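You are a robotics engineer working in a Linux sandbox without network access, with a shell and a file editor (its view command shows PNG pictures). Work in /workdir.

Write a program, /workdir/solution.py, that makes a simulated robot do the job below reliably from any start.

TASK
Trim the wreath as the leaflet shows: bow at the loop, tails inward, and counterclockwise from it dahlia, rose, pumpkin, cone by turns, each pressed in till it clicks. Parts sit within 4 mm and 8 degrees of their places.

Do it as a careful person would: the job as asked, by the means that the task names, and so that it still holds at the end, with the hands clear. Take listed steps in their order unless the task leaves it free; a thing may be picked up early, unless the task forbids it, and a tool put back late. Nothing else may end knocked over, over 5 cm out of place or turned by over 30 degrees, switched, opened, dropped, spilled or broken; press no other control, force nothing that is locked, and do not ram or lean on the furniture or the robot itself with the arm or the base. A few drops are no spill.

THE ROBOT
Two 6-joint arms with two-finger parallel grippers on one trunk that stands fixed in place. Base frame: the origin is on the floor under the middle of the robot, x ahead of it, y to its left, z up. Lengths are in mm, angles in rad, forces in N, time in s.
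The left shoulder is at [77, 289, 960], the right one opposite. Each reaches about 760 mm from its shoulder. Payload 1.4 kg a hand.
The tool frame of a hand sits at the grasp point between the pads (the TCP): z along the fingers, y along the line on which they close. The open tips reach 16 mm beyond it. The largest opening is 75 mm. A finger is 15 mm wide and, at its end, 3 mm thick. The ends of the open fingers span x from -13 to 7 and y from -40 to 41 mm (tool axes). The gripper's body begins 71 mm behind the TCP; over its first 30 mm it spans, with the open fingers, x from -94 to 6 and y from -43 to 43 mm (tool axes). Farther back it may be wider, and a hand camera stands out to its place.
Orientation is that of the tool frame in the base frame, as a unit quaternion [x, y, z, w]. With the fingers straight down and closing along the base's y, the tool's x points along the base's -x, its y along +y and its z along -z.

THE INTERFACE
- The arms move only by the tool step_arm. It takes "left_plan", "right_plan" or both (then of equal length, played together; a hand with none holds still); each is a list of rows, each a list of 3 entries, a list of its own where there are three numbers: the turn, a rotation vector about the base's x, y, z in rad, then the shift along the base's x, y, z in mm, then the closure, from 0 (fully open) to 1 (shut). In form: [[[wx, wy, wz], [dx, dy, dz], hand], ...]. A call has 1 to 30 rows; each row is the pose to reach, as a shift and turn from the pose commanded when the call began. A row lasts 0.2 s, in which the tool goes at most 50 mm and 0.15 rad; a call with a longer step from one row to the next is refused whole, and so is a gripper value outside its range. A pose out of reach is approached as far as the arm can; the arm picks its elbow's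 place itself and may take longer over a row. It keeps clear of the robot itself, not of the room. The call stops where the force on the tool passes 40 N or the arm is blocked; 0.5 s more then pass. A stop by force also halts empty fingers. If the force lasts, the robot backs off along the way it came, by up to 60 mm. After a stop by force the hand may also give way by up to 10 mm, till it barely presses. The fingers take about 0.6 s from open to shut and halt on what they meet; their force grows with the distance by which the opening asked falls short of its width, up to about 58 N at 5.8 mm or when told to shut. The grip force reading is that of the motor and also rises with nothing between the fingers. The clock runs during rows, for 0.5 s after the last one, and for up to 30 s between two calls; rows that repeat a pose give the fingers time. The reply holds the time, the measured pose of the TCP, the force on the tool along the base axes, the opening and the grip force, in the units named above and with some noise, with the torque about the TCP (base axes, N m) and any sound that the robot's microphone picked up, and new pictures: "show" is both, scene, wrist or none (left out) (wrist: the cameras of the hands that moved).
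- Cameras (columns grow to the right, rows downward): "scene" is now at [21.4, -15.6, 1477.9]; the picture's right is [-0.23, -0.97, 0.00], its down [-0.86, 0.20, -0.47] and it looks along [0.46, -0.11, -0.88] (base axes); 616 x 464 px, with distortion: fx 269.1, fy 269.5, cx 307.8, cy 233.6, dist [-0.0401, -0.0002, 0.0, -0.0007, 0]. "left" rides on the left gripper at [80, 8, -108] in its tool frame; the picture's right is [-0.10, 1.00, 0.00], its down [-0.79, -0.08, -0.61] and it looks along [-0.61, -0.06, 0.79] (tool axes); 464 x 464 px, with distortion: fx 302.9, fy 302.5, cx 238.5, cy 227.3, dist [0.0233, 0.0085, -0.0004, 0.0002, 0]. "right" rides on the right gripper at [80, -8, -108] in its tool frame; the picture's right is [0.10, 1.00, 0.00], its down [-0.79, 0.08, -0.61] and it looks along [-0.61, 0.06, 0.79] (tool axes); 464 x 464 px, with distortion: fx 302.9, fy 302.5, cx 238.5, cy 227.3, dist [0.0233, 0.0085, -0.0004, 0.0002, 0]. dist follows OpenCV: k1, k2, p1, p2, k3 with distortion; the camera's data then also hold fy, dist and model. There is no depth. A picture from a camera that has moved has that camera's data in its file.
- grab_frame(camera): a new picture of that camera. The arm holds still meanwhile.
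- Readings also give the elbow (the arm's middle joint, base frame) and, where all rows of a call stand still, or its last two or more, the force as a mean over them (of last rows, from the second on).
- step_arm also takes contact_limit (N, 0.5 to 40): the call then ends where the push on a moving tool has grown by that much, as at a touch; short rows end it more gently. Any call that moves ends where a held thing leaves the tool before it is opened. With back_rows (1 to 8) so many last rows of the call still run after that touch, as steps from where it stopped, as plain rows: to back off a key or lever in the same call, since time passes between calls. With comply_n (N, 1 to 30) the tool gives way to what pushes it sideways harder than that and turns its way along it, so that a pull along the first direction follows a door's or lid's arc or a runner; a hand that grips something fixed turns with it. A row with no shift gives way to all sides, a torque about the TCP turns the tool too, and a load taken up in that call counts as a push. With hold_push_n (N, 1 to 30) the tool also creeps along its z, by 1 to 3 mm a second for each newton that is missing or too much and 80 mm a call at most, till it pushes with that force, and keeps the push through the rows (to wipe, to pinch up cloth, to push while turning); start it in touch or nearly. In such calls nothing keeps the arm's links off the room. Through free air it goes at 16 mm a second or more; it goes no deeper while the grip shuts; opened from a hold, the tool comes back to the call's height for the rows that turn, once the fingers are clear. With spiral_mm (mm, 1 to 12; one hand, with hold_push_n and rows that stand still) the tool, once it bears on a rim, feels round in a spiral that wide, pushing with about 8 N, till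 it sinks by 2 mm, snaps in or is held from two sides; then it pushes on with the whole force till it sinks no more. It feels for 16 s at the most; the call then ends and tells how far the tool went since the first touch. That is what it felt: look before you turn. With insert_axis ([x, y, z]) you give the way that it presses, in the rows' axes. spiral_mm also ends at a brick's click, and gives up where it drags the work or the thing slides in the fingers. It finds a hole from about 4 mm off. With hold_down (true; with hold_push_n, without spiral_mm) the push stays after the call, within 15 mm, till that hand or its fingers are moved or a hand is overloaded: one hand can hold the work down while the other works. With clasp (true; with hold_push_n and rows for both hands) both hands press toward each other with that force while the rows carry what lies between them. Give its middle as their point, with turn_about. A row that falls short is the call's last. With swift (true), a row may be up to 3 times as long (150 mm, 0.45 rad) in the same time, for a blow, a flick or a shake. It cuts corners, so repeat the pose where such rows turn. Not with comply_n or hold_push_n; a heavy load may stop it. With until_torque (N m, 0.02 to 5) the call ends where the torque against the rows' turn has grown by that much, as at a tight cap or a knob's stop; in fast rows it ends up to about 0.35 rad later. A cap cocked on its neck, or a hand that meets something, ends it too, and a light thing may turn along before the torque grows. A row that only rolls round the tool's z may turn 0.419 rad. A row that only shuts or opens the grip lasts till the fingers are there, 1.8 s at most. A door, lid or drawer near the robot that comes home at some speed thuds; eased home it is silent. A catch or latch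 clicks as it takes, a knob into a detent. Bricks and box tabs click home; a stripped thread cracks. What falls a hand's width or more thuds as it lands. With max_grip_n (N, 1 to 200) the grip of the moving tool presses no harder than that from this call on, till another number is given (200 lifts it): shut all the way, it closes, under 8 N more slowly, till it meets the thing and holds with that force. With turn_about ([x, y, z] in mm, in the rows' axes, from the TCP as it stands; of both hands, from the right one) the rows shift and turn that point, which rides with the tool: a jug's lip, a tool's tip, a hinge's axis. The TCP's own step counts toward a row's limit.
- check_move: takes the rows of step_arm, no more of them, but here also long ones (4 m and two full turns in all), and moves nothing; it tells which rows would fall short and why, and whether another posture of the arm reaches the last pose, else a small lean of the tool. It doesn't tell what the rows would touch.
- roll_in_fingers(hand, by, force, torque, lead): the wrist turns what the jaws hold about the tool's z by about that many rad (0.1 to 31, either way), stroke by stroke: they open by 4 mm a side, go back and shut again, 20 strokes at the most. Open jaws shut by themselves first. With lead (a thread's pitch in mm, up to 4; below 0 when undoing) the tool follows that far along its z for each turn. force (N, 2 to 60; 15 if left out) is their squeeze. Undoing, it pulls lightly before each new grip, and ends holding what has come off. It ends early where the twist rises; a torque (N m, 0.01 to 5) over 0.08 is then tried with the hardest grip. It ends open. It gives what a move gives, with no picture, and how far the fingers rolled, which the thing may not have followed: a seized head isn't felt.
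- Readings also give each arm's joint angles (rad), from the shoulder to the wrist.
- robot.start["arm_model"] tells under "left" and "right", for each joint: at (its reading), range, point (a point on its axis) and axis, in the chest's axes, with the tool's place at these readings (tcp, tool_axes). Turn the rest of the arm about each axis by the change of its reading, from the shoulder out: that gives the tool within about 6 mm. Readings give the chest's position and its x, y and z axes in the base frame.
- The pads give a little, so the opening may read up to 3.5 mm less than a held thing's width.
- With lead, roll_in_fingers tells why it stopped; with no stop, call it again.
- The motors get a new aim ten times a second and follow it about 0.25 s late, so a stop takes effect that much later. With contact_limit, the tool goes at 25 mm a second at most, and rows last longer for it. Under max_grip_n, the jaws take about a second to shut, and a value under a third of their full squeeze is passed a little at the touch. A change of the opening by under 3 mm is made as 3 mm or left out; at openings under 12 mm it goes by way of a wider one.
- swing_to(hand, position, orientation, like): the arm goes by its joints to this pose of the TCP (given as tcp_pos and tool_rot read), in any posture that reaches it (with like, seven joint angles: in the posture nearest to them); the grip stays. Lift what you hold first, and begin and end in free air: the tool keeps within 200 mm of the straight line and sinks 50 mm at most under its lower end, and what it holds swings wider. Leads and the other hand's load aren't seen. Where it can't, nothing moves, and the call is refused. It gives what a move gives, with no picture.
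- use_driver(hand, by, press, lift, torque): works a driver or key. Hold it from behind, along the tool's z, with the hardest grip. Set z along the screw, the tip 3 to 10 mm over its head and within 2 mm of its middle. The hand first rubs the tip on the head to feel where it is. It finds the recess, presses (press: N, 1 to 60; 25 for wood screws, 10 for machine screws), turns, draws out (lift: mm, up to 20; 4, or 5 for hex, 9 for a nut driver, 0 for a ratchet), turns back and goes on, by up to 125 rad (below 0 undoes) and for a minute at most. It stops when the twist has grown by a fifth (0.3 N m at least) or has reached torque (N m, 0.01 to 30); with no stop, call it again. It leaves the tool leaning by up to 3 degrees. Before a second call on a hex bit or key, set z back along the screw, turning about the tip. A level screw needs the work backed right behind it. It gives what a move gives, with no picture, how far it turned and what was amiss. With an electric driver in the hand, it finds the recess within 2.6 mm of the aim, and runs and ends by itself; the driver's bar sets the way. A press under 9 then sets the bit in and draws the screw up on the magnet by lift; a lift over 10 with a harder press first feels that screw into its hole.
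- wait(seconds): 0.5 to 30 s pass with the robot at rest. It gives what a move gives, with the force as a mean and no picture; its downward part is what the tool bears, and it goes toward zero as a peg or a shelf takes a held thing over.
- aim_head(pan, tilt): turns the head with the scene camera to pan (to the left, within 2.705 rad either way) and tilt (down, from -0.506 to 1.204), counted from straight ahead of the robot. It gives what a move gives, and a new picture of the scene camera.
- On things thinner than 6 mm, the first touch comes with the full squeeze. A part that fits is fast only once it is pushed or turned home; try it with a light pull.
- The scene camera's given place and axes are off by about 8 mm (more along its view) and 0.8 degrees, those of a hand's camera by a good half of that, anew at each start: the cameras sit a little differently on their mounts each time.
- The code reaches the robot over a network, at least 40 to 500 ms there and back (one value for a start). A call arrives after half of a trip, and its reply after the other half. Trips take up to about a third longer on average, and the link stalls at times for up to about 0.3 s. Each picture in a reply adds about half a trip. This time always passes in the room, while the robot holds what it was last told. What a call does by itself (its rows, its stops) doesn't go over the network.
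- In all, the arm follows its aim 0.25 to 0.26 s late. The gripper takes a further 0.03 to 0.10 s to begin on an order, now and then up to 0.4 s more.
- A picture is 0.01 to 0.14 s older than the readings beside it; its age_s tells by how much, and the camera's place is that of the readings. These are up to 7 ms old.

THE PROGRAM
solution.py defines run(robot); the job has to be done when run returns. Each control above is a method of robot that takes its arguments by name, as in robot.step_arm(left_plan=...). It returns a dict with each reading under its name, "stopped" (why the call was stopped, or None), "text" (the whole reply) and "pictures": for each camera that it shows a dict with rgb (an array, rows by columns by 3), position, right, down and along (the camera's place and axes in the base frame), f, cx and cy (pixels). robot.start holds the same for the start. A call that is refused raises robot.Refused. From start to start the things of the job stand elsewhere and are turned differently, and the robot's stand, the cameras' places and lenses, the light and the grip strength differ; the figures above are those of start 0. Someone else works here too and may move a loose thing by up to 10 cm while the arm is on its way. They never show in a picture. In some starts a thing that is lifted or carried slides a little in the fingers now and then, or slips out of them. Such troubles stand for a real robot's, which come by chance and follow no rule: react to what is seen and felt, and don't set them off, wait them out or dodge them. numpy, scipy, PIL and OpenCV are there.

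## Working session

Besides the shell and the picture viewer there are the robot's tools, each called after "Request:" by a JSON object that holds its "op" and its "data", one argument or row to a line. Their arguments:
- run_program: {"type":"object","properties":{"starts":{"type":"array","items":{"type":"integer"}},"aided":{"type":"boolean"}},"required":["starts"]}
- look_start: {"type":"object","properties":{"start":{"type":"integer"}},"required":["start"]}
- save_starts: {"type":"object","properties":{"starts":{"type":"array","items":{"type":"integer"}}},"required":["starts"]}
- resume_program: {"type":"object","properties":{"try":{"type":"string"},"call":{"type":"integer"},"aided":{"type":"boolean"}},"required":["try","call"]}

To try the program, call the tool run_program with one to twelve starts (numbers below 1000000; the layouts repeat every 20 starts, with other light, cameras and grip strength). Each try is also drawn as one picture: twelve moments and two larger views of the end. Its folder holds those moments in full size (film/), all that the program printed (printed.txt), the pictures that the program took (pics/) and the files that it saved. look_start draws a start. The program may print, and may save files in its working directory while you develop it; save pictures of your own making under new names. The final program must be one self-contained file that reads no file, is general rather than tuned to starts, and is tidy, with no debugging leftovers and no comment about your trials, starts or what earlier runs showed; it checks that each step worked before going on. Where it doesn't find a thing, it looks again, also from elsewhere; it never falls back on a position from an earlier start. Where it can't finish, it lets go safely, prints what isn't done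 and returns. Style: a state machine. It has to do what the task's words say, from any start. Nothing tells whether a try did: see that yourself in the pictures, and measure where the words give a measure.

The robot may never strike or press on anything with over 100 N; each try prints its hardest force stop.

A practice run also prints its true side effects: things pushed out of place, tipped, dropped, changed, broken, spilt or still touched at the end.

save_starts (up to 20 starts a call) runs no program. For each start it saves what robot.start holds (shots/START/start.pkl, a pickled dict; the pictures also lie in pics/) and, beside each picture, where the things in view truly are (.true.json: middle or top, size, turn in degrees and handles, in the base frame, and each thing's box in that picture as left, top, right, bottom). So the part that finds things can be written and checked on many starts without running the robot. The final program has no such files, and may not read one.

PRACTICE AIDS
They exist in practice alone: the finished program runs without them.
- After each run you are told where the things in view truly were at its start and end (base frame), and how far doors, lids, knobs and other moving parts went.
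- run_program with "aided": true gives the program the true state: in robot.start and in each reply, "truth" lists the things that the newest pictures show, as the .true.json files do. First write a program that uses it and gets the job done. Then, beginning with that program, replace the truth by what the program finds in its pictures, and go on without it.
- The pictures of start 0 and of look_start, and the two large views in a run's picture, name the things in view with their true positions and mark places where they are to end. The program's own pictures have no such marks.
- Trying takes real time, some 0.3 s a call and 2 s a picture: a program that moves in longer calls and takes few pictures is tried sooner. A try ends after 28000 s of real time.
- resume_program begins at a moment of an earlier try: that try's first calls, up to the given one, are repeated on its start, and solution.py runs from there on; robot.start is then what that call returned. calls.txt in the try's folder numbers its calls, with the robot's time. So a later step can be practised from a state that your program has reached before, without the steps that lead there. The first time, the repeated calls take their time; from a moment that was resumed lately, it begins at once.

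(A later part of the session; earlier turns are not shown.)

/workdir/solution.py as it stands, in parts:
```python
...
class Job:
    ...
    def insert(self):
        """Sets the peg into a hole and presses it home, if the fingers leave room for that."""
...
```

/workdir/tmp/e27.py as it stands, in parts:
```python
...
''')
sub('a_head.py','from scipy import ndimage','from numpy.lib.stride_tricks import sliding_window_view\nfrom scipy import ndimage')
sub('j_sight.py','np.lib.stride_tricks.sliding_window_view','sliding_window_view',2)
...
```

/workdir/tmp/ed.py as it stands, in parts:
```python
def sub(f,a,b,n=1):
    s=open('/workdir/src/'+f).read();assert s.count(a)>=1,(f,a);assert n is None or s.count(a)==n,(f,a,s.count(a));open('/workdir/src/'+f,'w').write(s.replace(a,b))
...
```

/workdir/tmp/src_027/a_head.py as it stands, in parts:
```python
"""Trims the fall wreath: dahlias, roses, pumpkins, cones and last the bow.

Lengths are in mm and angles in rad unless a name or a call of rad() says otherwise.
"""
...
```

```bash
cd /workdir && cat src/k_eyes.py src/l_plans.py
```

```text
# ---------------------------------------------------------------- looking round

def table_colour(views, ring):
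    """The colour that the table inside the ring has in these pictures of one camera."""
    points = lift(ring.where[:2] + np.array(list(itertools.product(range(-40, 41, 20), repeat=2))), TABLE_Z)
    colours = []
    for view in views:
        pixels = view.project(points)
        shown = view.inside(pixels, 3) & ((view.camera == "scene") | in_open_view(view.pose.local(points)))
        colours.append(sample(view.rgb, pixels)[shown])
    return np.median(np.vstack(colours), 0)


def trued_pose(view, pixels, points):
    """The pose near the given one from which the head's camera shows these points at these pixels."""
    doubt = np.r_[rad([0.8] * 3), [8.0] * 3]

    def seen(step):
        return view.pixels(view.pose.nudged(step * doubt).local(points)).ravel()
    slopes = np.stack([seen(step) - seen(0 * step) for step in np.eye(6)], 1)
    step = np.linalg.solve(slopes.T @ slopes + np.eye(6), slopes.T @ (pixels.ravel() - seen(np.zeros(6))))
    return view.pose.nudged(step * doubt)


def spread_out(q, count, first):
    """Indices of joint angles that lie far apart, from the first on and in an order that keeps the way short."""
    weighted = q * [1.5, 1.5, 1.5, 1.0, 1.2, 0.6]
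    chosen = [first]
    while len(chosen) < min(count, len(q)):
        chosen.append(norm(weighted[:, None] - weighted[chosen]).min(1).argmax())
    tour = [chosen.pop(0)]
    while chosen:
        tour.append(chosen.pop(np.abs(q[chosen] - q[tour[-1]]).max(1).argmin()))
    return tour


def calibration_tour(pilot, hand):
    """Joint angles from which a hand's camera sees the ring from all sides, and the rack on its side."""
    ring = pilot.room.ring
    q, cameras = pilot.viewpoints(hand, ring.pose().pos, [230.0, 290.0, 350.0], margin=35)
    seen = in_open_view(cameras.local(ring.holes())).sum(1)
    steep = unit(cameras.pos - ring.pose().pos)[:, 2]
    good = (seen >= 8) & (steep > 0.4)
    tour = list(q[good][spread_out(q[good], 7, (seen + 8 * steep)[good].argmax())]) if good.any() else []
    for rack in pilot.room.racks:
        if (rack.where[1] - ring.where[1]) * HANDS[hand] > 0:
            for end in rack.pose().place([[-90.0, 0, 0], [90.0, 0, 0]]):
                q, cameras = pilot.viewpoints(hand, end, [230.0, 290.0], margin=25)
                seen = sum(worth * in_open_view(cameras.local(board.holes())).sum(1)
                           for board, worth in ((rack, 1.3), (ring, 0.3)))
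                tour += [q[(seen + 8 * unit(cameras.pos - end)[:, 2]).argmax()]] if len(q) else []
    return tour


def search_tour(pilot, hand):
    """Joint angles for steep looks over a hand's half of the table."""
    room, tour = pilot.room, []
    edge = room.left if HANDS[hand] > 0 else room.wall
    for share, ahead in ((0.8, -170), (0.8, 0), (0.8, 170), (0.4, 200), (0.4, 0), (0.4, -170),
                         (0, -170), (0, 0), (0, 170)):
        target = lift(room.ring.where[:2] + [ahead, share * (edge - room.ring.where[1])], TABLE_Z)
        q, cameras = pilot.viewpoints(hand, target, [270.0, 330.0])
        tour += [q[(unit(cameras.pos - target)[:, 2] - 0.1 * norm(q - REST)).argmax()]] if len(q) else []
    return tour


def hidden_cost(planner, cameras, point):
    """How nearly the boards and other parts stand between these cameras and a point."""
    lines = point + unit(cameras - point)[:, None] * np.arange(32.0, 130.0, 8.0)[:, None]
    gaps = np.minimum(table_distance(planner.room, lines), parts_distance(planner.placed() + planner.loose, lines))
    return np.clip(1 - gaps.min(1) / 16, 0, 2)


def close_views(planner, hand, point):
    """Joint angles for four slanted looks at a point of the table, if any reach it; the first two lie far apart."""
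    q, cameras = planner.pilot.viewpoints(hand, point, [165.0, 215.0, 275.0])
    if not len(q):
        return q
    directions = unit(cameras.pos - point)
    costs = ((np.arcsin(directions[:, 2]) - rad(35)) / rad(30)) ** 2 + 2 * hidden_cost(planner, cameras.pos, point)
    costs += 0.15 * norm(q - REST) + stretch(q) + (norm(cameras.pos - point) / 250) ** 4
    order = np.argsort(costs)
    best = order[np.unique(np.round(directions[order] * 8), axis=0, return_index=True)[1]]
    apart = np.minimum(angle_between(directions[best, None], directions[best]), rad(75)) / rad(22)
    pairs = costs[best, None] + costs[best] - apart
    chosen = list(np.unravel_index(pairs.argmin(), pairs.shape))
    for _ in range(2):
        chosen.append((costs[best] - apart[chosen].min(0)).argmin())
    return q[best[chosen]]


def side_view(pilot, hand, sights):
    """Joint angles from which the other hand's camera sees the stem of a held part from a new side, or None."""
    tool = pilot.body.tool(hand)
    part = pilot.loads[hand].on(tool)
    stem = part.pose.place(np.outer([0.0, 10.0, 20.0], UP))
    q, cameras = pilot.viewpoints(OTHER[hand], stem[2], [150.0, 185.0, 225.0], margin=15)
    if not len(q):
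        return None
    directions = unit(cameras.pos - stem[1])
    taken = unit(tool.place([sight.camera.pos for sight in sights]) - stem[1])
    costs = 2 * ((directions @ np.vstack([taken, part.axis]).T) ** 2).sum(1) + 0.1 * norm(q - REST) + stretch(q)
    costs += 0.5 * (norm(cameras.pos - stem[2]) > 200)
    best = np.argsort(costs)[:300]
    lines = stem[:, None] + directions[best, None, None] * np.arange(6.0, 100.0, 6.0)[:, None]
    lines = lines.reshape(len(best), -1, 3)
    centres, radii = hand_spheres(pilot.body.width(hand))
    gaps = sphere_gaps(lines, np.zeros(lines.shape[1]), tool.place(centres), radii)
    return q[best[(costs[best] + np.clip(1 - gaps / 6, 0, 2)).argmin()]]


def hole_view(planner, hand, tool, hole):
    """Joint angles near a tool's pose over a hole, from which its camera sees the hole past what it holds."""
    pilot, model = planner.pilot, planner.body.models[hand]
    back, rise, nod = grid_of(np.arange(-40.0, 81.0, 20.0), np.arange(0.0, 41.0, 20.0), rad(np.arange(-40, 41, 10)))
    rot = tool.rot @ axis_turn(1, nod)
    ahead = unit(np.cross(tool.rot[:, 1], UP))
    tools = lifted(Pose(tool.pos - np.outer(back, ahead), rot), planner.body.width(hand), pilot.loads[hand])
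    tools = tools.shifted(np.outer(rise, UP))
    q, cameras = model.joints(tools), tools @ model.mount()
    local = cameras.local(hole[None])[:, 0]
    lines = hole + unit(cameras.pos - hole)[:, None] * np.arange(20.0, 140.0, 6.0)[:, None]
    gaps = np.minimum(sphere_gaps(lines, np.zeros(lines.shape[1]), *pilot.spheres(hand, q)),
                      parts_distance(planner.placed(), lines).min(1))
    costs = norm(q - model.joints(tool)) + 2 * (1 - unit(cameras.pos - hole)[:, 2]) + 3 * np.clip(1 - gaps / 14, 0, 1)
    costs += 20 * np.maximum(np.abs(local[:, :2]).max(1) / np.maximum(local[:, 2], 1) - 0.55, 0)
    return q[np.where((joint_room(q) > 0) & (pilot.air(hand, q) > 2), costs, np.inf).argmin()]
# ---------------------------------------------------------------- choosing grips, seats and passes

ROUNDABOUT = rad(np.arange(0, 360, 10))
PASS_COST = 1.0
PASS_Z = 905.0
STEM_WIDTH, STEM_RISK = 15.0, 1.5
CAMERA = np.array([80.0, 0.0, -108.0])
FINGER_END = np.array([5.0, 0.0, 16.0])


@dataclass
class Grips:
    """Ways to grip a kind of part: the tool's poses in the part's frame and the widths that the fingers read.

    Grips of a family differ only by a turn about the stem of a round part. Only the firm ones can press it in.
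    """
    tools: Pose
    widths: np.ndarray
    families: np.ndarray
    firm: np.ndarray
    costs: np.ndarray

    def held(self, kind, index):
        return Part(kind, self.tools[index].inverse())


@functools.cache
def grips_of(kind):
    if kind.round:
        holds = [(kind.waist * UP, ROUNDABOUT, kind.width, max(5.0, 38.0 - kind.waist), True, 0.0),
                 (13.5 * UP, ROUNDABOUT, STEM_WIDTH, 11.0, False, 0.3)]
    else:
        holds = [(kind.waist * UP, rad([90, 270]), kind.width, 9.0, True, 0.0),
                 (13.5 * UP, ROUNDABOUT[::3], STEM_WIDTH, 11.0, False, 0.3),
                 ([-41.0, 0.0, 23.7], rad([0, 180]), 53.0, 9.0, True, 0.3),
                 ([0.0, 35.0, 32.0], rad([90, 270]), 37.0, 8.0, False, 0.3),
                 ([0.0, -35.0, 32.0], rad([90, 270]), 37.0, 8.0, False, 0.3)]
    columns = []
    for number, (point, yaws, width, depth, firm, cost) in enumerate(holds):
        yaw, lean = grid_of(yaws, np.arange(-180, 180, 5))
        rot = leaning(yaw, rad(lean))
        tools = Pose(point - depth * rot[..., 2], rot)
        centres, radii = hand_spheres(width + 8)
        clear = (kind.distance(tools.place(centres)) - radii).min(1) > 0
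        sightline = 3 * UP + unit(tools.place(CAMERA) - 3 * UP)[:, None] * np.arange(18.0, 70.0, 3.0)[:, None]
        blind = kind.round and firm and kind.distance(sightline).min(1) < kind.head[0].rough
        family = 1000 * number + lean + (0 if kind.round else 10000 * yaw)
        columns.append([np.broadcast_to(column, clear.shape + np.shape(column)[1:])[clear]
                        for column in (tools.pos, rot, width, family, firm, cost + 0.4 * blind)])
    pos, rot, widths, families, firm, costs = map(np.concatenate, zip(*columns))
    return Grips(Pose(pos, rot), widths, np.unique(families, return_inverse=True)[1], firm, costs)


def way_up(tools, loaded=False):
    """The way in which a hand rises: a little back if it leans far, and along its fingers' faces if it is empty."""
    closing, along = tools.rot[..., 1], tools.rot[..., 2]
    direction = UP - 0.35 * soft(angle_between(along, -UP) - rad(46), rad(15))[..., None] * along
    return unit(direction if loaded else direction - (direction * closing).sum(-1, keepdims=True) * closing)


def lifted(tools, opening, load=None):
    """These poses, raised till the hand is in the free air."""
    centres, radii = hand_spheres(opening, load)
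    rise = np.maximum(CLUTTER_Z + 14 - (tools.place(centres)[..., 2] - radii).min(-1), 0)
    direction = way_up(tools, load is not None)
    return tools.shifted(direction * (rise / direction[..., 2])[..., None])


def backed(tools, distance):
    return tools.shifted(-distance * tools.rot[..., 2])


def tightness(gap):
    return np.exp(-np.maximum(gap, -30) / 3.0)


@dataclass
class Grasp:
    """A planned pose of a hand, how far it opens there and how it then holds the part."""
    hand: str
    tool: Pose
    opening: float
    width: float
    held: Part
    cost: float


class Planner:
    """Rates poses of the hands among the things on the table; a lower cost is better."""

    def __init__(self, pilot):
        self.pilot, self.body, self.room = pilot, pilot.body, pilot.room
        self.filled = set()
        self.loose = []

    def placed(self):
        return [seated(self.room.ring, hole) for hole in sorted(self.filled)]

    def free_holes(self, kind):
        return [hole for hole, due in enumerate(HOLE_KINDS) if due is kind and hole not in self.filled]

    def is_mistaken(self, part):
        """Whether a part that was found is really one of those that are in, or the ring's dark rim."""
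        buried = Ring.outline(part.middle[:2] - self.room.ring.where[:2]) < 5 and part.middle[2] < BOARD_Z + 5
        return buried or any(norm((part.middle - other.middle)[:2]) < 22 for other in self.placed())

    def hole_of(self, part):
        """The hole in which a loose part stands as it should, or None."""
        for hole in self.free_holes(part.kind):
            seat = seated(self.room.ring, hole)
            askew = angle_between(part.axis, UP) if part.kind.round else part.pose.gap(seat.pose)[1]
            if norm(part.middle - seat.middle) < 9 and askew < rad(10 if part.kind.round else 6):
                return hole
        return None

    def sockets(self):
        free = np.delete(self.room.ring.holes(), sorted(self.filled), 0)
        return np.vstack([free] + [rack.holes() for rack in self.room.racks])

    def pose_costs(self, hand, tools, openings, rise=100.0):
        """For a hand that comes down to these poses and rises from them."""
        costs, openings = np.full(len(tools.pos), np.inf), np.broadcast_to(openings, len(tools.pos))
        good = np.flatnonzero((tools.rot[:, 2, 2] < -0.4) & (np.abs(tools.rot[:, 2, 1]) < 0.55))
        good = good[joint_room(self.body.models[hand].joints(tools[good])) > 0]
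        for some in np.array_split(good, 1 + len(good) // (8 * BATCH)):
            kept, values = self._reached_costs(hand, tools[some], openings[some], rise)
            costs[some[kept]] = values
        return costs

    def _reached_costs(self, hand, tools, openings, rise):
        """The indices of the poses that are clear of all fixed things, and their costs."""
        model, good, costs = self.body.models[hand], np.arange(len(openings)), np.zeros(len(openings))
        for height in (rise, rise / 3, 0.0):
            poses = tools[good].shifted(height * way_up(tools[good]))
            q = model.joints(poses)
            centres, radii = arm_spheres(hand, q, poses, openings[good])
            fixed = room_distance(self.room, centres)
            if not height:
                fixed = np.minimum(fixed, table_distance(self.room, centres))
            fixed = np.minimum((fixed - radii).min(1), 0.6 * (own_gap(hand, q, openings[good]) - 3))
            costs[good] = np.maximum(costs[good], tightness(fixed) + stretch(q))
            good, centres = (values[(fixed > -1) & (joint_room(q) > 0)] for values in (good, centres))
        swept = centres[:, None] + way_up(tools[good])[:, None, None] * np.array([0.0, 12.0, 26.0])[:, None, None]
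        placed, loose = ((parts_distance(parts, swept) - radii).min((1, 2)) for parts in (self.placed(), self.loose))
        return good, costs[good] + tightness(placed) + tightness(0.6 * loose + 2)

    def seat_costs(self, hand, hole, tools, widths):
        """For setting a part into a hole; a lean of about 30 degrees shows the peg and presses well."""
        holes = self.room.ring.holes()[:, :2]
        nearness = norm(holes - arm_base(OTHER[hand])[:2]) - norm(holes - arm_base(hand)[:2])
        better_left = min(0.002 * (nearness[self.free_holes(HOLE_KINDS[hole])].max() - nearness[hole]), 0.5)
        lean = np.arctan2(-tools.rot[:, 2, 0], -tools.rot[:, 2, 2])
        cramped = np.minimum(tightness(self.finger_room(tools, widths) - 1), 0.5)
        awkward = (lean - rad(28)) ** 2 + 1.5 * soft(-lean - rad(12), rad(20))
        return self.pose_costs(hand, tools.shifted(5 * UP), widths + 8, 92.0) + better_left + awkward + cramped

    @staticmethod
    def finger_room(tools, widths):
        """How far the fingertips stay above the ring."""
        x, y, z = np.moveaxis(tools.rot[..., 2, :], -1, 0)
        return tools.pos[..., 2] - 6 * np.abs(x) - (widths / 2 + 2.5) * np.abs(y) + 16 * z - BOARD_Z

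    def grip_costs(self, hand, kind):
        """For each grip, the cost of setting a part that this hand holds so into the best of its holes."""
        grips = grips_of(kind)
        best = np.full(grips.families.max() + 1, np.inf)
        for hole in self.free_holes(kind):
            tools = seated(self.room.ring, hole).pose @ grips.tools[grips.firm]
            costs = self.seat_costs(hand, hole, tools, grips.widths[grips.firm])
            np.minimum.at(best, grips.families[grips.firm], costs)
        return best[grips.families] + grips.costs

    def best_seat(self, hand, held):
        """The cost, the hole and the part's axes there for what a hand holds."""
        options = []
        for hole in self.free_holes(held.kind):
            seat = seated(self.room.ring, hole).pose
            yaws = rad(np.arange(0, 360, 4) if held.kind.round else np.linspace(-3, 3, 5))
            rots = seat.rot @ axis_turn(2, yaws)
            tools = Pose(seat.pos, rots) @ held.pose.inverse()
            askew = 0 if held.kind.round else 200 * yaws ** 2
            costs = self.seat_costs(hand, hole, tools, self.body.width(hand)) + askew
            options.append((costs.min(), hole, rots[costs.argmin()]))
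        return min(options, key=lambda option: option[0])

    def best_press(self, crown, opening):
        """The hand and its pose for pressing with the fingertips on the top of a part."""
        swing, lean = grid_of(rad(np.arange(-180, 180, 15)), rad(np.arange(0, 61, 5)))
        tools = Pose(crown - apply(leaning(swing, lean), FINGER_END), leaning(swing, lean))
        costs = {hand: self.pose_costs(hand, tools, opening, 60.0) + (lean / rad(45)) ** 2 for hand in HANDS}
        hand = min(HANDS, key=lambda hand: costs[hand].min())
        return hand, tools[costs[hand].argmin()]

    def best_grasp(self, hand, part, shunned=()):
        """How a hand best takes a part from the table; a lying one may be met askew."""
        kind, grips = part.kind, grips_of(part.kind)
        upright = kind.round and angle_between(part.axis, UP) < rad(20)
        if kind.round and not upright:
            part = Part(kind, Pose(part.pose.pos, frame(part.axis, np.cross(UP, part.axis))))
        passed = PASS_COST + min(self.grip_costs(OTHER[hand], kind).min(), PASS_COST + 0.5)
        onward = np.minimum(self.grip_costs(hand, kind), passed + grips.costs)
        if upright:
            skews, rolls, shorts = [0], [0], [0.0, 3.5, 7.0]
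        elif kind.round:
            skews, rolls, shorts = range(-90, 91, 15), [0], [0.0, 3.5, 8.0]
        else:
            skews, rolls, shorts = range(-15, 16, 15), range(-45, 46, 15), [0.0]
        downward = (part.pose @ grips.tools).rot[:, 2, 2] < -0.1
        index, skew, roll, margin, short = grid_of(np.flatnonzero(downward & (grips.firm | (not upright))),
                                                   rad(skews), rad(rolls), [11.0, 20.0], shorts)
        least = onward[index] + (skew ** 2 + roll ** 2) / rad(35) ** 2 + short / 12 + (short / 8) ** 4
        by_stem = grips.widths[index] == STEM_WIDTH
        least, short = least + by_stem * (STEM_RISK + short / 4), short - 2.5 * by_stem
        best = Grasp(hand, part.pose, FULL_OPENING, kind.width, part, np.inf)
        for some in np.array_split(np.argsort(least), 1 + len(least) // (30 * BATCH)):
            if least[some[0]] >= best.cost:
                break
            tools, widths = part.pose @ grips.tools[index[some]], grips.widths[index[some]]
            rot = axis_turn(2, skew[some]) @ tools.rot @ axis_turn(0, roll[some])
            tools = backed(Pose(backed(tools, -6.0).pos, rot), (6.0 + short - 14 * np.abs(np.sin(roll)))[some, None])
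            openings = np.minimum(widths + margin[some], FULL_OPENING)
            costs = least[some] + self.pose_costs(hand, tools, openings)
            good = np.flatnonzero(costs < best.cost)
            centres, radii = hand_spheres(openings[good])
            costs[good] += tightness((part.distance(tools[good].place(centres)) - radii).min(1))
            for tool in shunned:
                costs[good] += np.exp(-(tools.gap(tool)[1] / 0.3) ** 2)[good] * (tools.gap(tool)[0] < 20)[good]
            i = costs.argmin()
            if costs[i] < best.cost:
                best = Grasp(hand, tools[i], openings[i], widths[i], part.on(tools[i].inverse()), costs[i])
        return best

    def best_pass(self, giver, held):
        """The best pass of a part to the other hand, for that hand to set it in or to pass it back; or None."""
        taker, grips, width = OTHER[giver], grips_of(held.kind), self.body.width(giver)
        options = list(itertools.islice(self.passes(giver, held, width, self.grip_costs(taker, held.kind)), 1))
        back, facing = self.grip_costs(giver, held.kind), grips.tools.rot[:, :, 2]
        alike = facing @ (-UP if held.kind.round else facing[back.argmin()])
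        for option in itertools.islice(self.passes(giver, held, width, grips.costs + np.maximum(alike + 0.3, 0)), 6):
            if any(other[1].cost < PASS_COST + back.min() + 0.9 for other in options):
                break
            grasp = option[1]
            second = next(self.passes(taker, grasp.held, grasp.width, back), None)
            grasp.cost += PASS_COST + (second[1].cost if second else 3.0)
            options.append(option)
        return min(options, key=lambda option: option[1].cost, default=None)

    def passes(self, giver, held, width, costs):
        """Passes above the ring into different grips of these costs, the best first: the giver's pose and the grasp."""
        taker, grips = OTHER[giver], grips_of(held.kind)
        index = np.flatnonzero(costs < 4)[::2 if held.kind.round else 1]
        tools, gaps = held.pose @ grips.tools, np.full(len(costs), np.inf)
        for mine, my_back, theirs, their_back in ((0, 0, 14, 0), (12, 0, 0, 0), (0, 0, 14, 12), (12, 12, 0, 0),
                                                  (0, 0, 14, 30), (12, 30, 0, 0)):
            centres, radii = hand_spheres(grips.widths[index] + theirs)
            centres = (backed(tools[index], their_back).place(centres) + my_back * UP).astype(np.float32)
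            giving = map(np.float32, hand_spheres(width + mine))
            gaps[index] = np.minimum(gaps[index], sphere_gaps(centres, radii, *giving))
            index = index[gaps[index] > 3.5]
        costs = costs + tightness(gaps - 3)
        middle = lift(self.room.ring.where[:2], PASS_Z)
        swing, lean, roll, nearer = grid_of(rad(np.arange(-50, 51, 25)), rad(np.arange(10, 111, 20)),
                                            rad(np.arange(-120, 121, 24)), [0.0, 60.0])
        givers = Pose(middle - np.outer(nearer, [1.0, 0.0, -0.4]), leaning(outward(giver, middle) + swing, lean, roll))
        givers = givers[joint_room(self.body.models[giver].joints(backed(givers, 55))) > 0.05]
        q = self.body.models[giver].joints(givers)
        good = (joint_room(q) > 0.05) & (self.pilot.air(giver, q, mind_other=False) > 5)
        which, index = grid_of(np.flatnonzero(good), index[np.argsort(costs[index])[:120]])
        takers = givers[which] @ tools[index]
        taken, before = (self.body.models[taker].joints(backed(takers, distance)) for distance in (0, 55))
        costs = costs[index] + stretch(q[which]) + np.maximum(stretch(taken), stretch(before))
        costs[np.minimum(joint_room(taken), joint_room(before)) < 0] = np.inf
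        for attempt in range(600 if len(costs) else 0):
            i = costs.argmin()
            if np.isfinite(costs[i]) and all(self._arms_clear(giver, q[which[i]], each[i]) for each in (taken, before)):
                width, then_held = grips.widths[index[i]], grips.held(held.kind, index[i])
                yield givers[which[i]], Grasp(taker, takers[i], width + 14, width, then_held, costs[i])
                costs[tools.gap(tools[index[i]])[1][index] < 0.4] = np.inf
            costs[i] = np.inf

    def _arms_clear(self, giver, q, taken):
        """Whether the taker is in the free air and each arm's links are clear of the other arm."""
        taker = OTHER[giver]
        return (self.pilot.air(taker, taken, mind_other=False) > 5
                and sphere_gaps(*link_spheres(giver, q), *self.pilot.spheres(taker, taken)) > 8
                and sphere_gaps(*link_spheres(taker, taken), *self.pilot.spheres(giver, q)) > 8)
```

```bash
cd /workdir && python3 - <<'E'
import sys;sys.path.insert(0,'tmp')
from ed import sub
sub('a_head.py','''"""Trims the fall wreath: dahlias, roses, pumpkins, cones and last the bow.

''','''"""Trims the fall wreath in the leaflet's order: dahlias, roses, pumpkins, cones and last the bow.

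The head's camera finds the ring and the loose parts, and the ring's holes serve to calibrate arms and cameras.
Each part is then examined from close by, picked up, measured in the fingers, passed to the other hand if that
gives a better grip, felt into its hole and pressed till it clicks. The states are the methods of Job, at the end.

''')
E
python3 dev/build.py final && awk 'length>120' solution.py | wc -l; grep -n -i "#dev\|note(\|truth\|open(\|pickle\|checkpoint" solution.py; head -12 solution.py; wc -l solution.py; rm -rf tmp/src_028; cp -r src tmp/src_028; cp solution.py tmp/final_028.py; cd /tmp && python3 -c "
import importlib.util,time;t=time.time()
s=importlib.util.spec_from_file_location('s','/workdir/solution.py');m=importlib.util.module_from_spec(s);s.loader.exec_module(m);print('imports',time.time()-t)"
```

```text
0
"""Trims the fall wreath in the leaflet's order: dahlias, roses, pumpkins, cones and last the bow.

The head's camera finds the ring and the loose parts, and the ring's holes serve to calibrate arms and cameras.
Each part is then examined from close by, picked up, measured in the fingers, passed to the other hand if that
gives a better grip, felt into its hole and pressed till it clicks. The states are the methods of Job, at the end.

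Lengths are in mm and angles in rad unless a name or a call of rad() says otherwise.
"""
import functools
import itertools
import re
from dataclasses import dataclass
2488 solution.py
imports 1.0307857990264893
```

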